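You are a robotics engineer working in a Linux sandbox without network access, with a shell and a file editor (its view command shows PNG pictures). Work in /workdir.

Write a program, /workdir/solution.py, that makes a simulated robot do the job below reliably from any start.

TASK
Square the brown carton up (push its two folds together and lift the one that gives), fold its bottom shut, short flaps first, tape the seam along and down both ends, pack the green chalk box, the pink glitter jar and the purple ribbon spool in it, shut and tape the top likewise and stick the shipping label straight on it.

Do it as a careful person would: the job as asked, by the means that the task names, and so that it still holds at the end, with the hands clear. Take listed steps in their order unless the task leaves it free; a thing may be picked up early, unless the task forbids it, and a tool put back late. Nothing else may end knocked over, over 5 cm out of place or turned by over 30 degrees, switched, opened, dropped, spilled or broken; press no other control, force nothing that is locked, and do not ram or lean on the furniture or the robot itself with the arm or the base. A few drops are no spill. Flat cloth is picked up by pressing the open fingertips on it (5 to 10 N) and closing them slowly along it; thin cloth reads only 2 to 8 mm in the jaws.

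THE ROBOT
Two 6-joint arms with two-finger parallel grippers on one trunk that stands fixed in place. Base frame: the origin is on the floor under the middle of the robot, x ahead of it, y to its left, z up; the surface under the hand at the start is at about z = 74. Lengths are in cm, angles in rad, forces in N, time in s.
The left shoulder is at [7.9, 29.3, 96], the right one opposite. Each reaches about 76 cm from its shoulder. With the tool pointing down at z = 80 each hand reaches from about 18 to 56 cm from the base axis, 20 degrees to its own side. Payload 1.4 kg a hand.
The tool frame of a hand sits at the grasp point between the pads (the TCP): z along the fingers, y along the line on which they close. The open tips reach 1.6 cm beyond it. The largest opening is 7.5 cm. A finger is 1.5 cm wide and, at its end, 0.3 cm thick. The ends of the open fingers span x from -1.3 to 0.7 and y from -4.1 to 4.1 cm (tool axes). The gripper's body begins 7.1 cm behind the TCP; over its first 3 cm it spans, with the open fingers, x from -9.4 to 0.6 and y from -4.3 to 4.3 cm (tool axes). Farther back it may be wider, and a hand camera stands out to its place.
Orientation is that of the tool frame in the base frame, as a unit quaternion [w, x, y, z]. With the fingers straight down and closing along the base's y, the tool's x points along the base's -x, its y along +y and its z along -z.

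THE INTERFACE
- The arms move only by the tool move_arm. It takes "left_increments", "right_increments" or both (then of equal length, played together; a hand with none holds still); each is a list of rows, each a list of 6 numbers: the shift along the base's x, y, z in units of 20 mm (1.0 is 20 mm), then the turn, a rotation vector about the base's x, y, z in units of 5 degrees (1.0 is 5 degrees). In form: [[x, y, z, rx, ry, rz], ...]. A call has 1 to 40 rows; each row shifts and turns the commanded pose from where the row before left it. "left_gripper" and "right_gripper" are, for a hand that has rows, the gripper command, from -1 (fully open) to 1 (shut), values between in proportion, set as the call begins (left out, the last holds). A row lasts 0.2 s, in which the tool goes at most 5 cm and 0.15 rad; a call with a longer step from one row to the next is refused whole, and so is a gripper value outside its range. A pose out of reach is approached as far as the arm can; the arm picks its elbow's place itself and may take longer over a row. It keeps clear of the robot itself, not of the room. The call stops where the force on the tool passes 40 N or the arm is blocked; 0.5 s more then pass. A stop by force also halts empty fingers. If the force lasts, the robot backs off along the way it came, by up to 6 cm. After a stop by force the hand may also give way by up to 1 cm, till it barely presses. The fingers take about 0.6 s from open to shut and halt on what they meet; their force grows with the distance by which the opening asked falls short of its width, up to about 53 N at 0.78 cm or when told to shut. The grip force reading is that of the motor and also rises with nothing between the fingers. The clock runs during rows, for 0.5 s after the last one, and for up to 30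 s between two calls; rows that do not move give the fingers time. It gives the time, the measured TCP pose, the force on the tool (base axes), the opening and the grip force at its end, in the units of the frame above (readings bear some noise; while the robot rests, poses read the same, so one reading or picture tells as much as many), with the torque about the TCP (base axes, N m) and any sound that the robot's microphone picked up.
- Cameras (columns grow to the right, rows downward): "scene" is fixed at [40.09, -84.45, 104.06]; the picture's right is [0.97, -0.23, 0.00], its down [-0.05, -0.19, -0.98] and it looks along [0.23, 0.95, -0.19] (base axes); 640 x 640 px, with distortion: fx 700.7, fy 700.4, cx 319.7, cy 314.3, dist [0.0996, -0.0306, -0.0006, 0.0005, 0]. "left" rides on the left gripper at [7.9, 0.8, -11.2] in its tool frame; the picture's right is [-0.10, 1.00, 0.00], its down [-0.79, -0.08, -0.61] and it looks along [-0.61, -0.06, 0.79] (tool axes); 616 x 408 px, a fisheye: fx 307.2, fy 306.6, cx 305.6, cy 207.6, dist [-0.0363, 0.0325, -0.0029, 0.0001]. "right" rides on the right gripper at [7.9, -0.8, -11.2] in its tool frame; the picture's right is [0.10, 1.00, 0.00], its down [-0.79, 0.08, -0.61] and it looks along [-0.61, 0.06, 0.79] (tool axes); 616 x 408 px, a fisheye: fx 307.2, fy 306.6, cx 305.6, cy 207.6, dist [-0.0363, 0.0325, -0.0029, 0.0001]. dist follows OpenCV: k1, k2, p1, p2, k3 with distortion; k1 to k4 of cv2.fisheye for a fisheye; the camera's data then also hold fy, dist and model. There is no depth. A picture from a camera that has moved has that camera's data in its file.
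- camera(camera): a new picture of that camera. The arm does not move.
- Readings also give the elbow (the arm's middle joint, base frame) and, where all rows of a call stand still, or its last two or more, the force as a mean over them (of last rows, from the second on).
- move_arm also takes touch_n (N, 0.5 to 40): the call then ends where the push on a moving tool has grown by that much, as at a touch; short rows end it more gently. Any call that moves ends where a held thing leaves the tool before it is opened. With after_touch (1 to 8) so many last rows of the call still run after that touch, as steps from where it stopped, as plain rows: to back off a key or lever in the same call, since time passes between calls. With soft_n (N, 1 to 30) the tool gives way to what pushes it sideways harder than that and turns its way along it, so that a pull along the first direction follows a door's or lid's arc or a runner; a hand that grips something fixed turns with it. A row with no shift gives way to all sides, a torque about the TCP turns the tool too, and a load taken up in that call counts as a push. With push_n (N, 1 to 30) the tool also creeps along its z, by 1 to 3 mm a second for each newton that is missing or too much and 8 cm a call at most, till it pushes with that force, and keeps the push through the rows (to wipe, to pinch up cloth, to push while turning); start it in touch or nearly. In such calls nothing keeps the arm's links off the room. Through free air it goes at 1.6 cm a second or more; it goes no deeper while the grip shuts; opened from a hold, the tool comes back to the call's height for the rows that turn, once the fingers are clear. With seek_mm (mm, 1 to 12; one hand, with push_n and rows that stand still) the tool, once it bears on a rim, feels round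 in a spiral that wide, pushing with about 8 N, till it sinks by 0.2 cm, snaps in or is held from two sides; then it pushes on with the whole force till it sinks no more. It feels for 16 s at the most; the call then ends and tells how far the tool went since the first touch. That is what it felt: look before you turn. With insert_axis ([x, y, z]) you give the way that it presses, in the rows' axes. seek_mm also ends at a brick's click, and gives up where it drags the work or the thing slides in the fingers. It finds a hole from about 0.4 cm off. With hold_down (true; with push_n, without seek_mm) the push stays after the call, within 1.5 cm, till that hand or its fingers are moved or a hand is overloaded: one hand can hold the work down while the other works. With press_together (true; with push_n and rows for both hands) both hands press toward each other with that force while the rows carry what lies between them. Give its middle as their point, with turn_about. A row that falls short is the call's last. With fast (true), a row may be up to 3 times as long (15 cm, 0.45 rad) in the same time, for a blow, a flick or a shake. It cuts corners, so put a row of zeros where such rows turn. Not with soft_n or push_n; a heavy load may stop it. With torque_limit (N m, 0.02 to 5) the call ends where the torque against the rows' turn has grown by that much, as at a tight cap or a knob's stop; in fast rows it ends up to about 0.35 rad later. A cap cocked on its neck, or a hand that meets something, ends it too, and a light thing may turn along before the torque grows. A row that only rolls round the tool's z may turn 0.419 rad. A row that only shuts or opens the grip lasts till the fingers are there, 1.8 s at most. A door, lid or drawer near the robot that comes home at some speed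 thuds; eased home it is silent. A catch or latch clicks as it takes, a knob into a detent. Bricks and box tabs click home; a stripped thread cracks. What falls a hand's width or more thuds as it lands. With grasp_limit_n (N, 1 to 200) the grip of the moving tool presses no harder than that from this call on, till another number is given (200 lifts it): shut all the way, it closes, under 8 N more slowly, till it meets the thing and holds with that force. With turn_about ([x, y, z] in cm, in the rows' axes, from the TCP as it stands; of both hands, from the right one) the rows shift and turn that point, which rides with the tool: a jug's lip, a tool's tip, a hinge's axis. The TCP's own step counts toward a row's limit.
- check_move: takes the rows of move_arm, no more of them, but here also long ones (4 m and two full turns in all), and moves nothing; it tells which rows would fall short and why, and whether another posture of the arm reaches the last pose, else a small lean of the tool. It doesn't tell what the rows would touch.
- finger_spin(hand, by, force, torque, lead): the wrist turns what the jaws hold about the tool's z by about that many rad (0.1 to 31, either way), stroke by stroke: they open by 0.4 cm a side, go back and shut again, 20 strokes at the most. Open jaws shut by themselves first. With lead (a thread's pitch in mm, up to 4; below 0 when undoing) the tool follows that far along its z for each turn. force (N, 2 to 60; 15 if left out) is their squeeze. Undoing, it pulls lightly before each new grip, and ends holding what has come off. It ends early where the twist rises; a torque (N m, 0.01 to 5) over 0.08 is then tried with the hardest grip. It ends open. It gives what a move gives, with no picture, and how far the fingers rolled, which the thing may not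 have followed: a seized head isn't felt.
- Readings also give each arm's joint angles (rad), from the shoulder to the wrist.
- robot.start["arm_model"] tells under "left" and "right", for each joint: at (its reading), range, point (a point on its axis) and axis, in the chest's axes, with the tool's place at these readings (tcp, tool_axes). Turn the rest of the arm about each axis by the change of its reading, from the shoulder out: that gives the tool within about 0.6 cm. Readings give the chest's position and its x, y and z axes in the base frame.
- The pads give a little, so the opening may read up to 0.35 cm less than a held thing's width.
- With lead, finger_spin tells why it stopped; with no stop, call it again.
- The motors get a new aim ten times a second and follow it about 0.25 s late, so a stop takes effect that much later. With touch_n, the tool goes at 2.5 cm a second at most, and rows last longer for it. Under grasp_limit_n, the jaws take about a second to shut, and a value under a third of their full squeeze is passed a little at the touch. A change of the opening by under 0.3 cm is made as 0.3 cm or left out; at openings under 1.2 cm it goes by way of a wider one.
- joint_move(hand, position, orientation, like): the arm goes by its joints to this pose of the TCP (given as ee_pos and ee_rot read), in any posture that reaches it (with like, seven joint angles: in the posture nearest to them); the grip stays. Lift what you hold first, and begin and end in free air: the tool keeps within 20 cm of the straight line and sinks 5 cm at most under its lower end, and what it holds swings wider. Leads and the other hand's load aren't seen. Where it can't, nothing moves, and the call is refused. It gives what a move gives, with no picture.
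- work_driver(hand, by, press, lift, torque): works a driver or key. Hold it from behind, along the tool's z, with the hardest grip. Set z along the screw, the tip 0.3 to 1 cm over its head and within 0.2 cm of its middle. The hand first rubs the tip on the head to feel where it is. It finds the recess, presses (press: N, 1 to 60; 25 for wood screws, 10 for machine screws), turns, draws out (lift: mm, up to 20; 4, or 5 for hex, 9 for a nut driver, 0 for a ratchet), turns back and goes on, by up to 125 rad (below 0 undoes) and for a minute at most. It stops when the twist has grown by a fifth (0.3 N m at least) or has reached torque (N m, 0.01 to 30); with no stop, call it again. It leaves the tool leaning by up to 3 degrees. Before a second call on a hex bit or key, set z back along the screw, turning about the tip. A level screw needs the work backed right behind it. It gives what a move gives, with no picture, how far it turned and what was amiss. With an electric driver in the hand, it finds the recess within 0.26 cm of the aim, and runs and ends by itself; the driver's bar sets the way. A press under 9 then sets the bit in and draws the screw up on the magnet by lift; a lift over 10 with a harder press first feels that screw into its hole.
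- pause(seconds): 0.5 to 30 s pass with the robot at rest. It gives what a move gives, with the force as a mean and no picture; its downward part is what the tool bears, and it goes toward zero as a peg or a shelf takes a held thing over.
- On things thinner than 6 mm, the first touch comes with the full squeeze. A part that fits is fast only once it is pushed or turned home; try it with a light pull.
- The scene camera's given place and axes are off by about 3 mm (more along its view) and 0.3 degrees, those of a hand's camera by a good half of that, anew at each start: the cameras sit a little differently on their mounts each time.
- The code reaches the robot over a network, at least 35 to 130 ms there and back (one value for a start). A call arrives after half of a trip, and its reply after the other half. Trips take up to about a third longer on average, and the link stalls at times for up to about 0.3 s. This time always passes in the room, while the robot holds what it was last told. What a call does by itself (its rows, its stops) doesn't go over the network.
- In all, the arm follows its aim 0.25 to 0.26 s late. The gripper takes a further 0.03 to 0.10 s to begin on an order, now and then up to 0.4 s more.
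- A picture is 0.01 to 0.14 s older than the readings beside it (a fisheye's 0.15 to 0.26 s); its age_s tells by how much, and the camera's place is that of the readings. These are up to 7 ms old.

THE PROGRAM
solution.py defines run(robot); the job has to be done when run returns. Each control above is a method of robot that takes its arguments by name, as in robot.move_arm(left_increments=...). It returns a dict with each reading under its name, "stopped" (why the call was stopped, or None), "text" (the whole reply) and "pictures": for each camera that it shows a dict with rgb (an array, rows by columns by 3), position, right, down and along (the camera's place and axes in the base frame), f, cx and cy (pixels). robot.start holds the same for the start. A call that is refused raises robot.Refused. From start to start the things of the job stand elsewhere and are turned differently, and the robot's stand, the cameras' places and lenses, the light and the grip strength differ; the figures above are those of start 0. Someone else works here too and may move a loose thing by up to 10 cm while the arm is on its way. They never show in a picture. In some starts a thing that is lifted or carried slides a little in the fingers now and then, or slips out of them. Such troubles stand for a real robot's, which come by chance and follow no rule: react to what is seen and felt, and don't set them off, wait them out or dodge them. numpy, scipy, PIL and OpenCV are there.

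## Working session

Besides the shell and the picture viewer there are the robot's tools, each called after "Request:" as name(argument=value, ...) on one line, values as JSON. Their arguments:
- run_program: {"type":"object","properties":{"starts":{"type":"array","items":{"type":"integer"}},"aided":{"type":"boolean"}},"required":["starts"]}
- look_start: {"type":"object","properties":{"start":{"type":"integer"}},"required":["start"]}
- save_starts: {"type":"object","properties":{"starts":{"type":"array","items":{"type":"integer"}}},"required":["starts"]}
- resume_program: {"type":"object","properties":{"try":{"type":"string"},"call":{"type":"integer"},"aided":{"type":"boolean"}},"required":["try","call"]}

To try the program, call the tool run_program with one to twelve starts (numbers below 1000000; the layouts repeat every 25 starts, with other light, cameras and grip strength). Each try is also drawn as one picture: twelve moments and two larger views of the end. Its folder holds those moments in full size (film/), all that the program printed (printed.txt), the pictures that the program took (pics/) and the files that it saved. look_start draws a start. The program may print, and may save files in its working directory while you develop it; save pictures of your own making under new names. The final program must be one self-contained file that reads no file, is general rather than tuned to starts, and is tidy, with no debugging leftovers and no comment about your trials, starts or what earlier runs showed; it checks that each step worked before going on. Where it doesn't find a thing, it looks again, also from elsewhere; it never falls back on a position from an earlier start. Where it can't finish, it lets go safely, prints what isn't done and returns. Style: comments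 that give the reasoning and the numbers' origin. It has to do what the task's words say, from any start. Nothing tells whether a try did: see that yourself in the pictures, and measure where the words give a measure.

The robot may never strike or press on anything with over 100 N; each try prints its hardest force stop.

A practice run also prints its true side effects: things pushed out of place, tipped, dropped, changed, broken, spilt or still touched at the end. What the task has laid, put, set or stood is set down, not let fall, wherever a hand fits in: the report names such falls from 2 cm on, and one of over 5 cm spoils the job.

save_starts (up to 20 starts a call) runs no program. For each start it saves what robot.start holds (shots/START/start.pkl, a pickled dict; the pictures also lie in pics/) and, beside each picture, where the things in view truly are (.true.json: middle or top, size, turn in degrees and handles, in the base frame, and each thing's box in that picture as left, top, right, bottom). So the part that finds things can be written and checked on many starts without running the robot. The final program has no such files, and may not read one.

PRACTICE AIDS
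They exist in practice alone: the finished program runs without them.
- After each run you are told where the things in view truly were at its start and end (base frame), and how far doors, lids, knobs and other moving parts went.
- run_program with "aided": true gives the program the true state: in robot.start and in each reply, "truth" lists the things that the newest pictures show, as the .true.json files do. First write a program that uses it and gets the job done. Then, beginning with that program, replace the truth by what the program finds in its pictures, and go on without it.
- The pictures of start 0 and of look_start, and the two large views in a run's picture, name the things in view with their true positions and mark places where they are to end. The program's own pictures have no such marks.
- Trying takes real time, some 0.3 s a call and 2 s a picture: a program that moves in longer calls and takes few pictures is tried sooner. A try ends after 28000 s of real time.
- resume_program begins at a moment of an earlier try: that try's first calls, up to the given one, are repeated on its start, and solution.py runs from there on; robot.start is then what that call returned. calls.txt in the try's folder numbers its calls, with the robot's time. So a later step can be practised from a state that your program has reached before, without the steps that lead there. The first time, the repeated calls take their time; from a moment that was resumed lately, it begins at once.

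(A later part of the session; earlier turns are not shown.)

View /workdir/view/a.png

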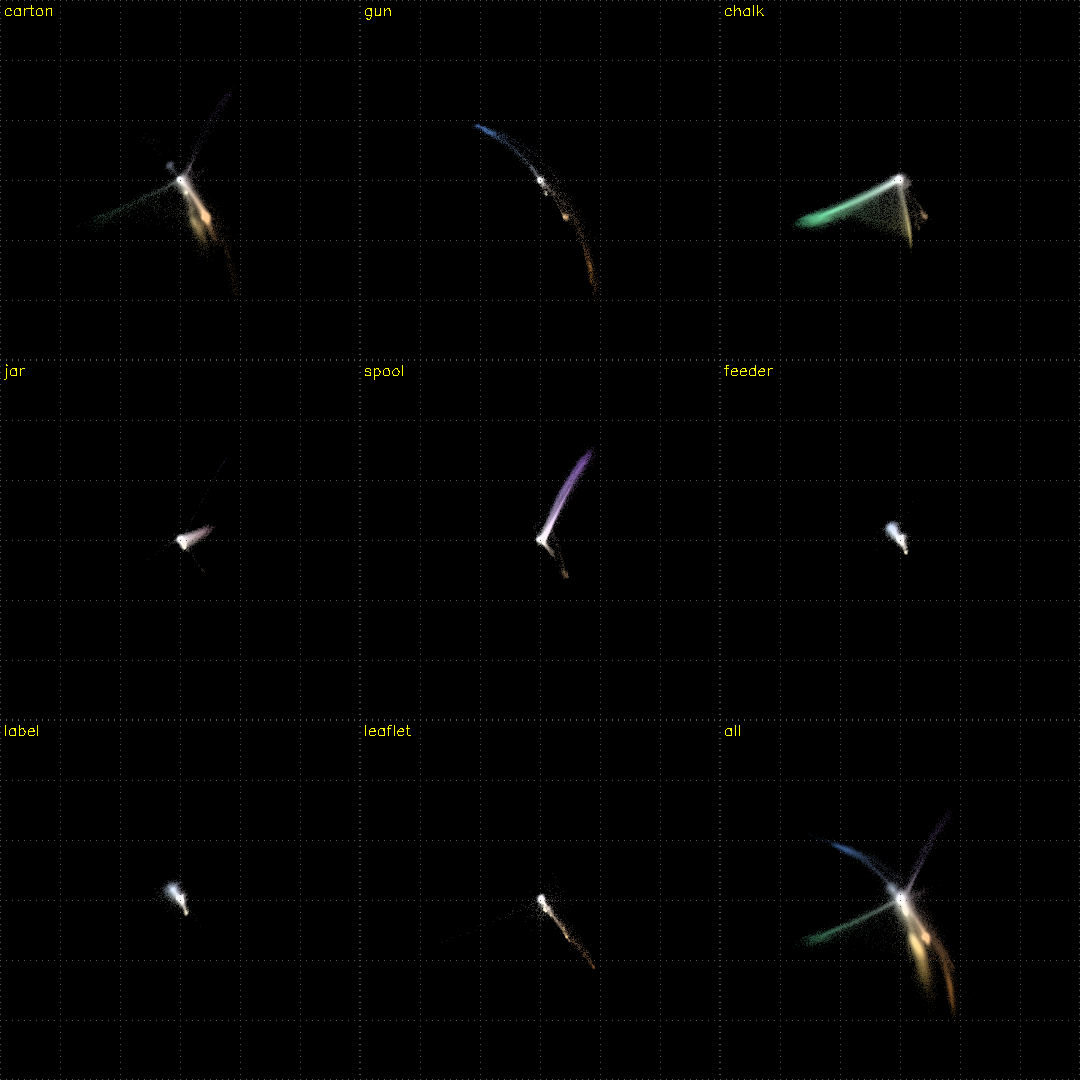

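```bash
cd /workdir; ls; wc -l src/*.py tools/*
```

```text
build.py
exp.py
lib0.py
pics
runs
shots
solution.py
src
start0
tools
view
  106 src/00_head.py
  271 src/10_arm.py
  129 src/15_room.py
  135 src/20_view.py
   87 src/22_fit.py
   62 src/25_shapes.py
  126 src/30_calib.py
   93 src/40_box.py
   88 src/50_flaps.py
  101 src/60_tape.py
   66 src/70_pack.py
  114 src/dev.py
   40 tools/camlib.py
   16 tools/clear.py
    6 tools/crop.py
   33 tools/dev.py
   31 tools/dry.py
    3 tools/exp_of.sh
   52 tools/fit1.py
   25 tools/fit2.py
   17 tools/gunlib.py
   21 tools/label_exp.txt
    3 tools/last.sh
   12 tools/lay.py
   15 tools/mont.py
 1652 total
```

```bash
cd /workdir; cat src/00_head.py src/10_arm.py src/15_room.py
```

```text
"""Square, tape, pack, seal and label a shipping carton with two soft arms."""
import cv2
import numpy as np
from scipy.ndimage import gaussian_filter, map_coordinates, maximum_filter
from scipy.optimize import least_squares, minimize
from scipy.spatial.distance import cdist
from scipy.spatial.transform import Rotation

TABLE = 74.0  # height of the work top, cm
SIDES = {"left": 1, "right": -1}  # the sign of y on each arm's side
OTHER = {"left": "right", "right": "left"}


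class Trouble(Exception):
    """A step did not work and could not be made good."""


# ---------------------------------------------------------------- geometry

def vec(*values):
    return np.array(values, float)


X, Y, Z = np.eye(3)
DOWN = np.diag([-1.0, 1.0, -1.0])  # fingers down, closing along the base's y


def unit(v):
    v = np.asarray(v, float)
    return v / np.linalg.norm(v)


def exp(v):
    """Rotation matrix of a rotation vector (rad)."""
    return cv2.Rodrigues(np.asarray(v, float).copy())[0]


def log(R):
    return Rotation.from_matrix(R).as_rotvec()


def rot(axis, degrees):
    return exp(unit(axis) * np.radians(degrees))


def sind(degrees):
    return np.sin(np.radians(degrees))


def cosd(degrees):
    return np.cos(np.radians(degrees))


def heading(v):
    return np.degrees(np.arctan2(v[1], v[0]))


def wrap(degrees, period=360.0):
    return (degrees + period / 2) % period - period / 2


def axes(z, x=None, y=None):
    """Tool orientation with the fingers along z, and x (or y) as near as can be to the one given."""
    z = unit(z)
    if x is not None:
        x = unit(x - z * (x @ z))
        return np.column_stack([x, np.cross(z, x), z])
    y = unit(y - z * (y @ z))
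    return np.column_stack([np.cross(y, z), y, z])


class Pose:
    """A frame: origin p and axes R (columns). a @ b chains frames; a(points) maps points."""

    def __init__(self, p=(0, 0, 0), R=np.eye(3)):
        self.p, self.R = np.array(p, float), np.array(R, float)

    def __matmul__(self, other):
        return Pose(self(other.p), self.R @ other.R)

    def __call__(self, points):
        return np.asarray(points, float) @ self.R.T + self.p

    def __add__(self, shift):
        return Pose(self.p + shift, self.R)

    def inv(self):
        return Pose(-self.R.T @ self.p, self.R.T)

    def turned(self, R, about):
        return Pose(about + R @ (self.p - about), R @ self.R)

    def toward(self, other, t):
        return Pose(self.p + t * (other.p - self.p), exp(t * log(other.R @ self.R.T)) @ self.R)


TIP = vec(-0.1, 0, 1.6)  # middle of the shut fingertips in the tool frame


def tip_at(point, R, tip=TIP):
    """The tool pose that has its fingertips (or another point of it) at point."""
    return Pose(point - R @ tip, R)


def flat(x, y, yaw, z=TABLE):
    return Pose((x, y, z), rot(Z, yaw))


# ---------------------------------------------------------------- the arms
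# Link lengths and joint ranges are those of robot.start["arm_model"], reduced to
# the six joints that move: turret, shoulder, elbow, wrist pitch, wrist swing, roll.

UPPER, FORE, FORE_BEND = 26.4, np.hypot(24.5, 6.0), np.arctan2(6.0, 24.5)
WRIST, HAND, HAND_SIDE = 7.4, 16.63, 4.4
LOW = vec(-2.583, -1.536, 0.035, -1.536, 0.035, -2.059)
HIGH = vec(3.019, 2.059, 3.054, 1.536, 3.107, 2.059)
AHEAD = np.array([[0, 0, 1.0], [0, 1, 0], [-1, 0, 0]])  # the tool with a straight wrist
# The servos act as springs (N m/rad: force reading against lag) with dry friction
# (N m: lag at rest times stiffness). Both are fed forward.
STIFFNESS = vec(80, 80, 80, 10, 10, 10)
FRICTION = vec(0.33, 1.05, 0.8, 0.105, 0.095, 0.07)
# Beyond the encoders the links bend (rad per N m) and have a little play (rad).
BENDING = np.radians([0.1, 0.11, 0.06, 0.45, 0.45, 0.45])
PLAY = np.radians([0.16, 0.04, 0.04, 0.03, 0.07, 0.0])
CAMERA = vec(7.9, 0, -11.2)  # about where a hand's camera sits in the tool frame


def inverse(side, pose):
    """Joint angles for a tool pose, and how far (rad) they are from any limit (< 0: no reach)."""
    g, R = SIDES[side], pose.R
    w = pose.p - HAND * R[:, 2] - HAND_SIDE * R[:, 0] - (6, 30 * g, 96)
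    turret = np.arctan2(w[1], w[0])
    c, s = np.cos(turret), np.sin(turret)
    M = np.array([[c, s, 0], [-s, c, 0], [0, 0, 1]]) @ R @ AHEAD.T
    swing, roll = np.arcsin(np.clip(M[1, 0], -1, 1)), np.arctan2(-M[1, 2], M[1, 1])
    pitch = (np.arctan2(-M[2, 0], M[0, 0]) + np.pi / 2) % (2 * np.pi) - np.pi / 2
    r, h = np.hypot(w[0], w[1]) - 2 - WRIST * np.cos(pitch), w[2] + WRIST * np.sin(pitch)
    span = np.hypot(r, h)
    bend = np.arccos(np.clip((span ** 2 - UPPER ** 2 - FORE ** 2) / (2 * UPPER * FORE), -1, 1))
    shoulder = np.arctan2(r, h) - np.arctan2(FORE * np.sin(bend), UPPER + FORE * np.cos(bend))
    elbow = bend + FORE_BEND
    q = vec(-g * turret, shoulder, elbow, pitch + np.pi / 2 - shoulder - elbow,
            np.pi / 2 + g * swing, -g * roll)
    return q, min((q - LOW).min(), (HIGH - q).min(), (UPPER + FORE - span) / 10)


def chain(side, q):
    """The tool pose, and a point on each joint's axis and its direction."""
    g = SIDES[side]
    out, across = vec(np.cos(q[0]), -g * np.sin(q[0]), 0), vec(g * np.sin(q[0]), np.cos(q[0]), 0)
    base = vec(6, 30 * g, 96)
    shoulder = base + 2 * out
    elbow = shoulder + UPPER * (np.sin(q[1]) * out + np.cos(q[1]) * Z)
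    lean = q[1] + q[2] - FORE_BEND
    wrist = elbow + FORE * (np.sin(lean) * out + np.cos(lean) * Z)
    lean = q[1] + q[2] + q[3]
    ahead = np.sin(lean) * out + np.cos(lean) * Z
    up = np.cross(ahead, across)
    hub = wrist + WRIST * ahead
    z = np.sin(q[4]) * ahead - g * np.cos(q[4]) * across
    y0 = np.cross(up, z)
    x, y = -np.cos(q[5]) * up - g * np.sin(q[5]) * y0, np.cos(q[5]) * y0 - g * np.sin(q[5]) * up
    pose = Pose(hub + HAND * z + HAND_SIDE * x, np.column_stack([x, y, z]))
    return (pose, np.array([base, shoulder, elbow, wrist, hub, hub]),
            np.array([-g * Z, across, across, across, g * up, -g * z]))


def forward(side, q):
    return chain(side, q)[0]


def torques(side, q, force, point):
    """Joint torques (N m) of a force (N, base axes) at a point of the tool (tool frame)."""
    pose, points, directions = chain(side, q)
    return (np.cross(pose(point) - points, force) * directions).sum(1) / 100


def own_weight(side, q):
    """Joint torques of the arm's own weight; rough masses, as they only scale BENDING."""
    pose, points, directions = chain(side, q)
    places = [points[1:3].mean(0), points[2:4].mean(0), points[3:5].mean(0), points[4],
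              points[4] + 7 * pose.R[:, 2]]
    total = np.zeros(6)
    for carried_by, mass, place in zip((2, 3, 4, 4, 6), (1.4, 1.0, 0.45, 0.35, 0.75), places):
        moment = (np.cross(place - points, -9.81 * mass * Z) * directions).sum(1) / 100
        total[:carried_by] += moment[:carried_by]
    return total


class Arm:
    """One arm: what it is told, where it is meant to be, and how its readings err."""

    def __init__(self, side):
        self.side = side
        self.error = np.zeros(15)  # joint zeros (rad), hand mount (cm, rad), arm's foot (cm)
        self.told = None  # the robot's commanded pose
        self.aim = None  # where the tool is truly meant to be
        self.read = None  # joint readings at the last reply
        self.way = np.zeros(6)  # way in which each joint last went, -1 to 1
        self.trim = np.zeros(6)  # what settling has added to the joint commands
        self.weight, self.weight_at = 0.0, np.zeros(3)  # N, and its place in the tool frame
        self.held = np.zeros((0, 4))  # balls (tool frame) round what the hand carries
        self.push, self.push_at = np.zeros(3), TIP  # force that the tool is to exert

    def load(self, q, push):
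        return (torques(self.side, q, -self.weight * Z, self.weight_at)
                - torques(self.side, q, push, self.push_at))

    def flex(self, q, push):
        return BENDING * (own_weight(self.side, q) + self.load(q, push)) - PLAY * self.way

    def true_pose(self, q, flex, error=None):
        e = self.error if error is None else error
        return forward(self.side, q + e[:6] + flex) @ Pose(e[6:9], exp(e[9:12])) + e[12:]

    def where(self):
        return self.true_pose(self.read, self.flex(self.read, self.push))

    def joints(self, pose, push=None):
        """The readings at which the tool is truly at pose, and their margin to the limits."""
        e = self.error
        q, margin = inverse(self.side, (pose + -e[12:]) @ Pose(e[6:9], exp(e[9:12])).inv())
        reach = margin if q[2] < FORE_BEND + 0.6 else 1.0
        q = q - e[:6] - self.flex(q, self.push if push is None else push)
        return q, min(reach, (q - LOW).min(), (HIGH - q).min())

    def command(self, q, push):
        """Joint commands that hold the readings q against friction and load."""
        return q + self.trim + (FRICTION * self.way - self.load(q, push)) / STIFFNESS


class Rig:
    """Moves both arms in true coordinates."""

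    def __init__(self, robot):
        self.robot = robot
        self.arms = {side: Arm(side) for side in SIDES}
        self.room = {}  # name -> (pose, half sizes) of the things on the table
        self.greys = {}  # camera -> the table's colour in its last picture
        self.take(robot.start)
        for side, arm in self.arms.items():
            arm.told, arm.aim = self.reading(side), arm.where()

    def reading(self, side):
        w, x, y, z = self.reply[side + "_ee_rot"]
        return Pose(self.reply[side + "_ee_pos"], Rotation.from_quat([x, y, z, w]).as_matrix())

    def take(self, reply):
        self.reply = reply
        for side, arm in self.arms.items():
            arm.read = inverse(side, self.reading(side))[0]

    def where(self, side):
        return self.arms[side].where()

    def aim(self, side):
        return self.arms[side].aim

    def gap(self, side):
        return self.reply[side + "_finger_gap"]

    def margin(self, side, pose):
        return self.arms[side].joints(pose)[1]

    def play(self, paths, gaps=None, pushes=None, rest=0, **options):
        """Runs paths (side -> a pose for each row). gaps: jaw openings, cm. pushes: forces that
        the tools are to exert by the last row. Returns None, or why the robot stopped short."""
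        count = max(len(path) for path in paths.values())
        told = {}
        for side, path in paths.items():
            arm = self.arms[side]
            first, last = arm.push, np.asarray((pushes or {}).get(side, arm.push), float)
            before, told[side] = arm.joints(arm.aim)[0], []
            for k in range(count + rest):
                push = first + (last - first) * min(1, (k + 1) / count)
                q = arm.joints(path[min(k, len(path) - 1)], push)[0]
                arm.way = np.clip(arm.way + (q - before) / 0.002, -1, 1)
                before = q
                told[side].append(forward(side, np.clip(arm.command(q, push), LOW + 0.015, HIGH - 0.015)))
            arm.aim, arm.push = path[-1], last
        return self.send(told, gaps, **options)

    def send(self, told, gaps=None, **options):
        rows = {side: [] for side in told}
        for poses in zip(*told.values()):
            steps = {}
            for side, pose in zip(told, poses):
                arm = self.arms[side]
                steps[side] = np.r_[pose.p - arm.told.p, log(pose.R @ arm.told.R.T)]
                arm.told = pose
            # A row may go 5 cm and 0.15 rad at most; longer ones are split.
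            parts = max(int(max(np.linalg.norm(s[:3]) / 4.9, np.linalg.norm(s[3:]) / 0.148)) + 1
                        for s in steps.values())
            for side, step in steps.items():
                rows[side] += [(np.r_[step[:3] / 2, np.degrees(step[3:]) / 5] / parts).tolist()] * parts
        for first in range(0, len(rows[side]), 40):
            call = dict(options)
            for side in told:
                call[side + "_increments"] = rows[side][first:first + 40]
                if gaps and gaps.get(side) is not None:
                    call[side + "_gripper"] = float(np.clip(1 - 2 * gaps[side] / 7.5, -1, 1))
            self.take(self.robot.move_arm(**call))
            why = self.reply["stopped"] or " ".join(
                str(text) for name, text in self.reply.items() if "out of reach" in name)
            if why:
                # The robot has moved its commanded pose back to the tool.
                for side in told:
                    arm = self.arms[side]
                    arm.told, arm.trim, arm.way = self.reading(side), np.zeros(6), np.zeros(6)
                    arm.aim = arm.where()
                return why
        return None

    def line(self, side, *poses, speed=2.0, spin=0.1, start=None):
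        """Straight path through poses, at speed cm and spin rad a row."""
        path, a = [], start or self.aim(side)
        for b in poses:
            n = int(np.ceil(max(np.linalg.norm(b.p - a.p) / speed, np.linalg.norm(log(b.R @ a.R.T)) / spin, 1)))
            path += [a.toward(b, k / n) for k in range(1, n + 1)]
            a = b
        return path

    def swing(self, side, pose, speed=3.5, spin=0.13, start=None):
        """Path on which the joints turn evenly: it never leaves their ranges."""
        a, b = inverse(side, start or self.aim(side))[0], inverse(side, pose)[0]
        fine = [forward(side, a + (b - a) * t) for t in np.linspace(0, 1, 9)]
        n = 8 * max(max(np.linalg.norm(v.p - u.p) / speed, np.linalg.norm(log(v.R @ u.R.T)) / spin)
                    for u, v in zip(fine, fine[1:]))
        n = max(1, int(np.ceil(n)))
        return [forward(side, a + (b - a) * k / n) for k in range(1, n)] + [pose]

    def go(self, side, *poses, speed=2.0, spin=0.1, gap=None, push=None, **options):
        return self.play({side: self.line(side, *poses, speed=speed, spin=spin)}, {side: gap},
                         None if push is None else {side: push}, **options)

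    def shift(self, side, by, **options):
        return self.go(side, self.aim(side) + np.asarray(by, float), **options)

    def grip(self, side, gap, **options):
        return self.play({side: [self.aim(side)]}, {side: gap}, rest=2, **options)

    def lag(self, side, point=TIP):
        """How far a point of the tool is from where it is meant to be."""
        return self.where(side)(point) - self.aim(side)(point)

    def settle(self, *sides, within=0.12, point=TIP, tries=3):
        """In free air: trims the joint commands till the tools are where they are meant to be."""
        for _ in range(tries):
            told = {}
            for side in sides:
                if np.linalg.norm(self.lag(side, point)) > within:
                    arm = self.arms[side]
                    q = arm.joints(arm.aim)[0]
                    miss = q - arm.read
                    way = np.where(np.abs(miss) > 0.0015, np.sign(miss), arm.way)
                    # A joint that must go on is told to go farther; one that must turn back
                    # has its friction fed the other way, and keeps half of what it overshot.
                    arm.trim += np.where(np.abs(miss) > 0.0015, np.where(way * arm.way > 0, 1.0, 0.3), 0) * miss
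                    arm.way = way
                    told[side] = [forward(side, np.clip(arm.command(q, arm.push), LOW + 0.015, HIGH - 0.015))] * 2
            if not told:
                break
            self.send(told)

    def look(self, name):
        """A picture, with a hand camera's place made good by the arm's calibration."""
        picture = self.robot.camera(camera=name)["pictures"][name]
        view = View(picture, self.arms.get(name), self.reading(name) if name in SIDES else None)
        for side, arm in self.arms.items():
            hand = placed(self.where(side), hand_balls(self.gap(side)))
            links, count = arm_balls(side, arm.read, np.zeros((0, 4))), len(FINGER_BALLS)
            view.hide([hand[:count], hand[count:2 * count], hand[2 * count:2 * count + 9]])
            if side != name:
                view.hide([hand[2 * count:], links[:3], links[2:9], links[8:]])
        view.balance(self.greys.get(name))
        self.greys[name] = view.grey
        return view


# ---------------------------------------------------------------- keeping clear
# Arms are clouds of balls (x, y, z, radius), measured on pictures of one hand taken by the
# other; everything else is a block: a pose and half sizes.

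PALM_BALLS = np.array([(x, y, -7.4, 1.9) for x in (-0.8, -4.3, -7.8) for y in (-2.9, 0, 2.9)]
                      + [(-4.4, 0, z, 3.1) for z in (-10.5, -13.5, -16.5)]
                      + [(-7.5, 0, -10, 2.0), (1, 0, -12.5, 1), (3.5, 0, -12.5, 1), (6, 0, -12.5, 1), (8.7, 0, -12.2, 2.0)])
FINGER_BALLS = np.array([(0.2, 0.1, 1.1, 0.5), (-0.8, 0.1, 1.1, 0.5), (-0.1, 0.3, -0.3, 0.85), (-1.5, 0.3, -0.3, 0.85),
                         (-0.4, 0.7, -2.2, 1.2), (-2.6, 0.7, -2.2, 1.2), (-0.6, 1.2, -5, 1.5), (-3, 1.2, -4.7, 1.5),
                         (-5.6, 1.2, -5.3, 1.5), (-8.1, 1.2, -6, 1.5)])
# The slab that carries both arms, with the margin that the robot keeps from it, and the table.
FIXED = {"stand": (Pose((2, 0, 86.5)), vec(12.7, 42, 3.5)), "table": (Pose((60, 0, TABLE - 20)), vec(40, 99, 20))}


def hand_balls(gap):
    finger = FINGER_BALLS + (0, gap / 2, 0, 0)
    return np.vstack([finger, finger * (1, -1, 1, 1), PALM_BALLS])


def placed(pose, balls):
    return np.column_stack([pose(balls[:, :3]), balls[:, 3]])


def arm_balls(side, q, hand):
    """The hand's balls (tool frame) and those of the wrist, forearm and upper arm, placed."""
    pose, points, _ = chain(side, q)
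    links = [np.linspace(points[k], points[k - 1], n) for k, n in ((4, 3), (3, 7), (2, 6))]
    links = np.vstack([links[0], links[1][1:], links[2][1:-1]])
    return np.vstack([placed(pose, hand), np.column_stack([links, np.full(len(links), 4.0)])])


def to_block(balls, pose, half):
    beyond = np.abs((balls[:, :3] - pose.p) @ pose.R) - half
    return (np.linalg.norm(np.maximum(beyond, 0), axis=1) + np.minimum(beyond.max(1), 0) - balls[:, 3]).min()


def to_balls(a, b):
    return (cdist(a[:, :3], b[:, :3]) - a[:, 3:] - b[:, 3]).min()


def clearances(rig, side, gap=None, ignore=()):
    """A function of the joint angles: the distances from that arm to the other and to each block."""
    def balls(side, gap):
        return np.vstack([hand_balls(max(rig.gap(side), gap or 0)), rig.arms[side].held])

    other = OTHER[side]
    hand, there = balls(side, gap), arm_balls(other, inverse(other, rig.aim(other))[0], balls(other, 0))
    blocks = [block for name, block in {**FIXED, **rig.room}.items() if name not in ignore]

    def distances(q):
        here = arm_balls(side, q, hand)
        # The wrist stays well ahead of the turret's axis and of the robot: else the posture flips.
        wrist = here[len(hand):len(hand) + 3, :2] - (6, 30 * SIDES[side])
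        ahead = min((wrist @ (np.cos(q[0]), -SIDES[side] * np.sin(q[0]))).min() - 9, wrist[0, 0])
        return np.array([ahead, to_balls(here, there) - 1] + [to_block(here[:-4], *block) for block in blocks])

    return distances


def route(distances, first, last, raised):
    """Joint angles to pass on a free way: straight, else over the top by way of the raised
    postures (one list for each end), else where two random trees meet."""
    # 2 cm covers the lag of the soft arms; an end that is nearer to something sets its own bound.
    least = np.minimum(2.0, np.minimum(distances(first), distances(last)) - 0.2)

    def free(a, b):
        parts = np.linspace(0, 1, int(np.abs(b - a).max() / 0.05) + 2)[1:]
        return all((distances(a + (b - a) * t) >= least).all() for t in np.r_[parts[::-4], parts])

    trees = [[[end]] + [[end, q] for q in ups if free(end, q)] for end, ups in zip((first, last), raised)]
    ways = sorted((a + b[::-1] for a in trees[0] for b in trees[1]), key=lambda way: np.abs(np.diff(way, axis=0)).sum())
    for way in ways:
        if all(free(a, b) for a, b in zip(way, way[1:])):
            return way[1:]
    random = np.random.default_rng(0)
    for k in range(2000):
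        mine, others = trees[k % 2], trees[1 - k % 2]
        branch = mine[random.integers(len(mine))]
        q = branch[-1] + random.normal(0, (0.15, 0.2, 0.2, 0.25, 0.25, 0.25)) + 0.15 * (others[0][0] - branch[-1])
        q = np.clip(q, LOW + 0.12, HIGH - 0.12)
        if q[2] < FORE_BEND + 0.3 or not free(branch[-1], q):
            continue
        mine.append(branch + [q])
        near = min(others, key=lambda b: np.abs(b[-1] - q).max())
        if free(q, near[-1]):
            way = (mine[-1] + near[::-1])[::1 if k % 2 == 0 else -1]
            kept, i = [], 0
            while i < len(way) - 1:
                i = next(j for j in range(len(way) - 1, i, -1) if j == i + 1 or free(way[i], way[j]))
                kept.append(way[i])
            return kept
    raise Trouble("found no free way for an arm")


def eased(rig, side, pose):
    """pose, leaning toward the shoulder as far as the wrist needs: high up it cannot point down."""
    across = np.cross(pose.p - (6, 30 * SIDES[side], 0), Z)
    leans = (pose.turned(rot(across, angle), pose.p) for angle in range(0, 60, 2))
    return next((lean for lean in leans if rig.margin(side, lean) > 0.08), pose)


def ease(rig, side, poses, gap=7.5, ignore=()):
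    """How comfortably an arm takes all these poses: the least of its distance from things (cm)
    and its joints' margin (tenths of a rad)."""
    least = 10 * min(rig.margin(side, pose) for pose in poses)
    if least > 0:
        distances = clearances(rig, side, gap, ignore)
        least = min(least, *(distances(inverse(side, pose)[0]).min() for pose in poses))
    return least


def rise(rig, side, by, **options):
    return rig.go(side, *[eased(rig, side, rig.aim(side) + h * Z) for h in np.linspace(0, by, int(by / 3) + 2)[1:]], **options)


def travel(rig, side, pose, gap=None, rest=0, speed=3.2):
    """Takes one hand to pose through free air."""
    def raised(pose):
        q = inverse(side, pose)[0]
        ups = [inverse(side, pose + rise * Z) for rise in (4, 8, 14, 20)]
        return [up for up, margin in ups if margin > 0.1] + [q - (0, tilt, 0, 0, 0, 0) for tilt in (0.25, 0.5)]

    here, path = rig.aim(side), []
    rig.arms[side].trim = np.zeros(6)  # it held for the last posture only
    for q in route(clearances(rig, side, gap), inverse(side, here)[0], inverse(side, pose)[0], (raised(here), raised(pose))):
        path += rig.swing(side, forward(side, q), speed=speed, start=path[-1] if path else here)
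    return rig.play({side: path}, {side: gap}, rest=rest)
```

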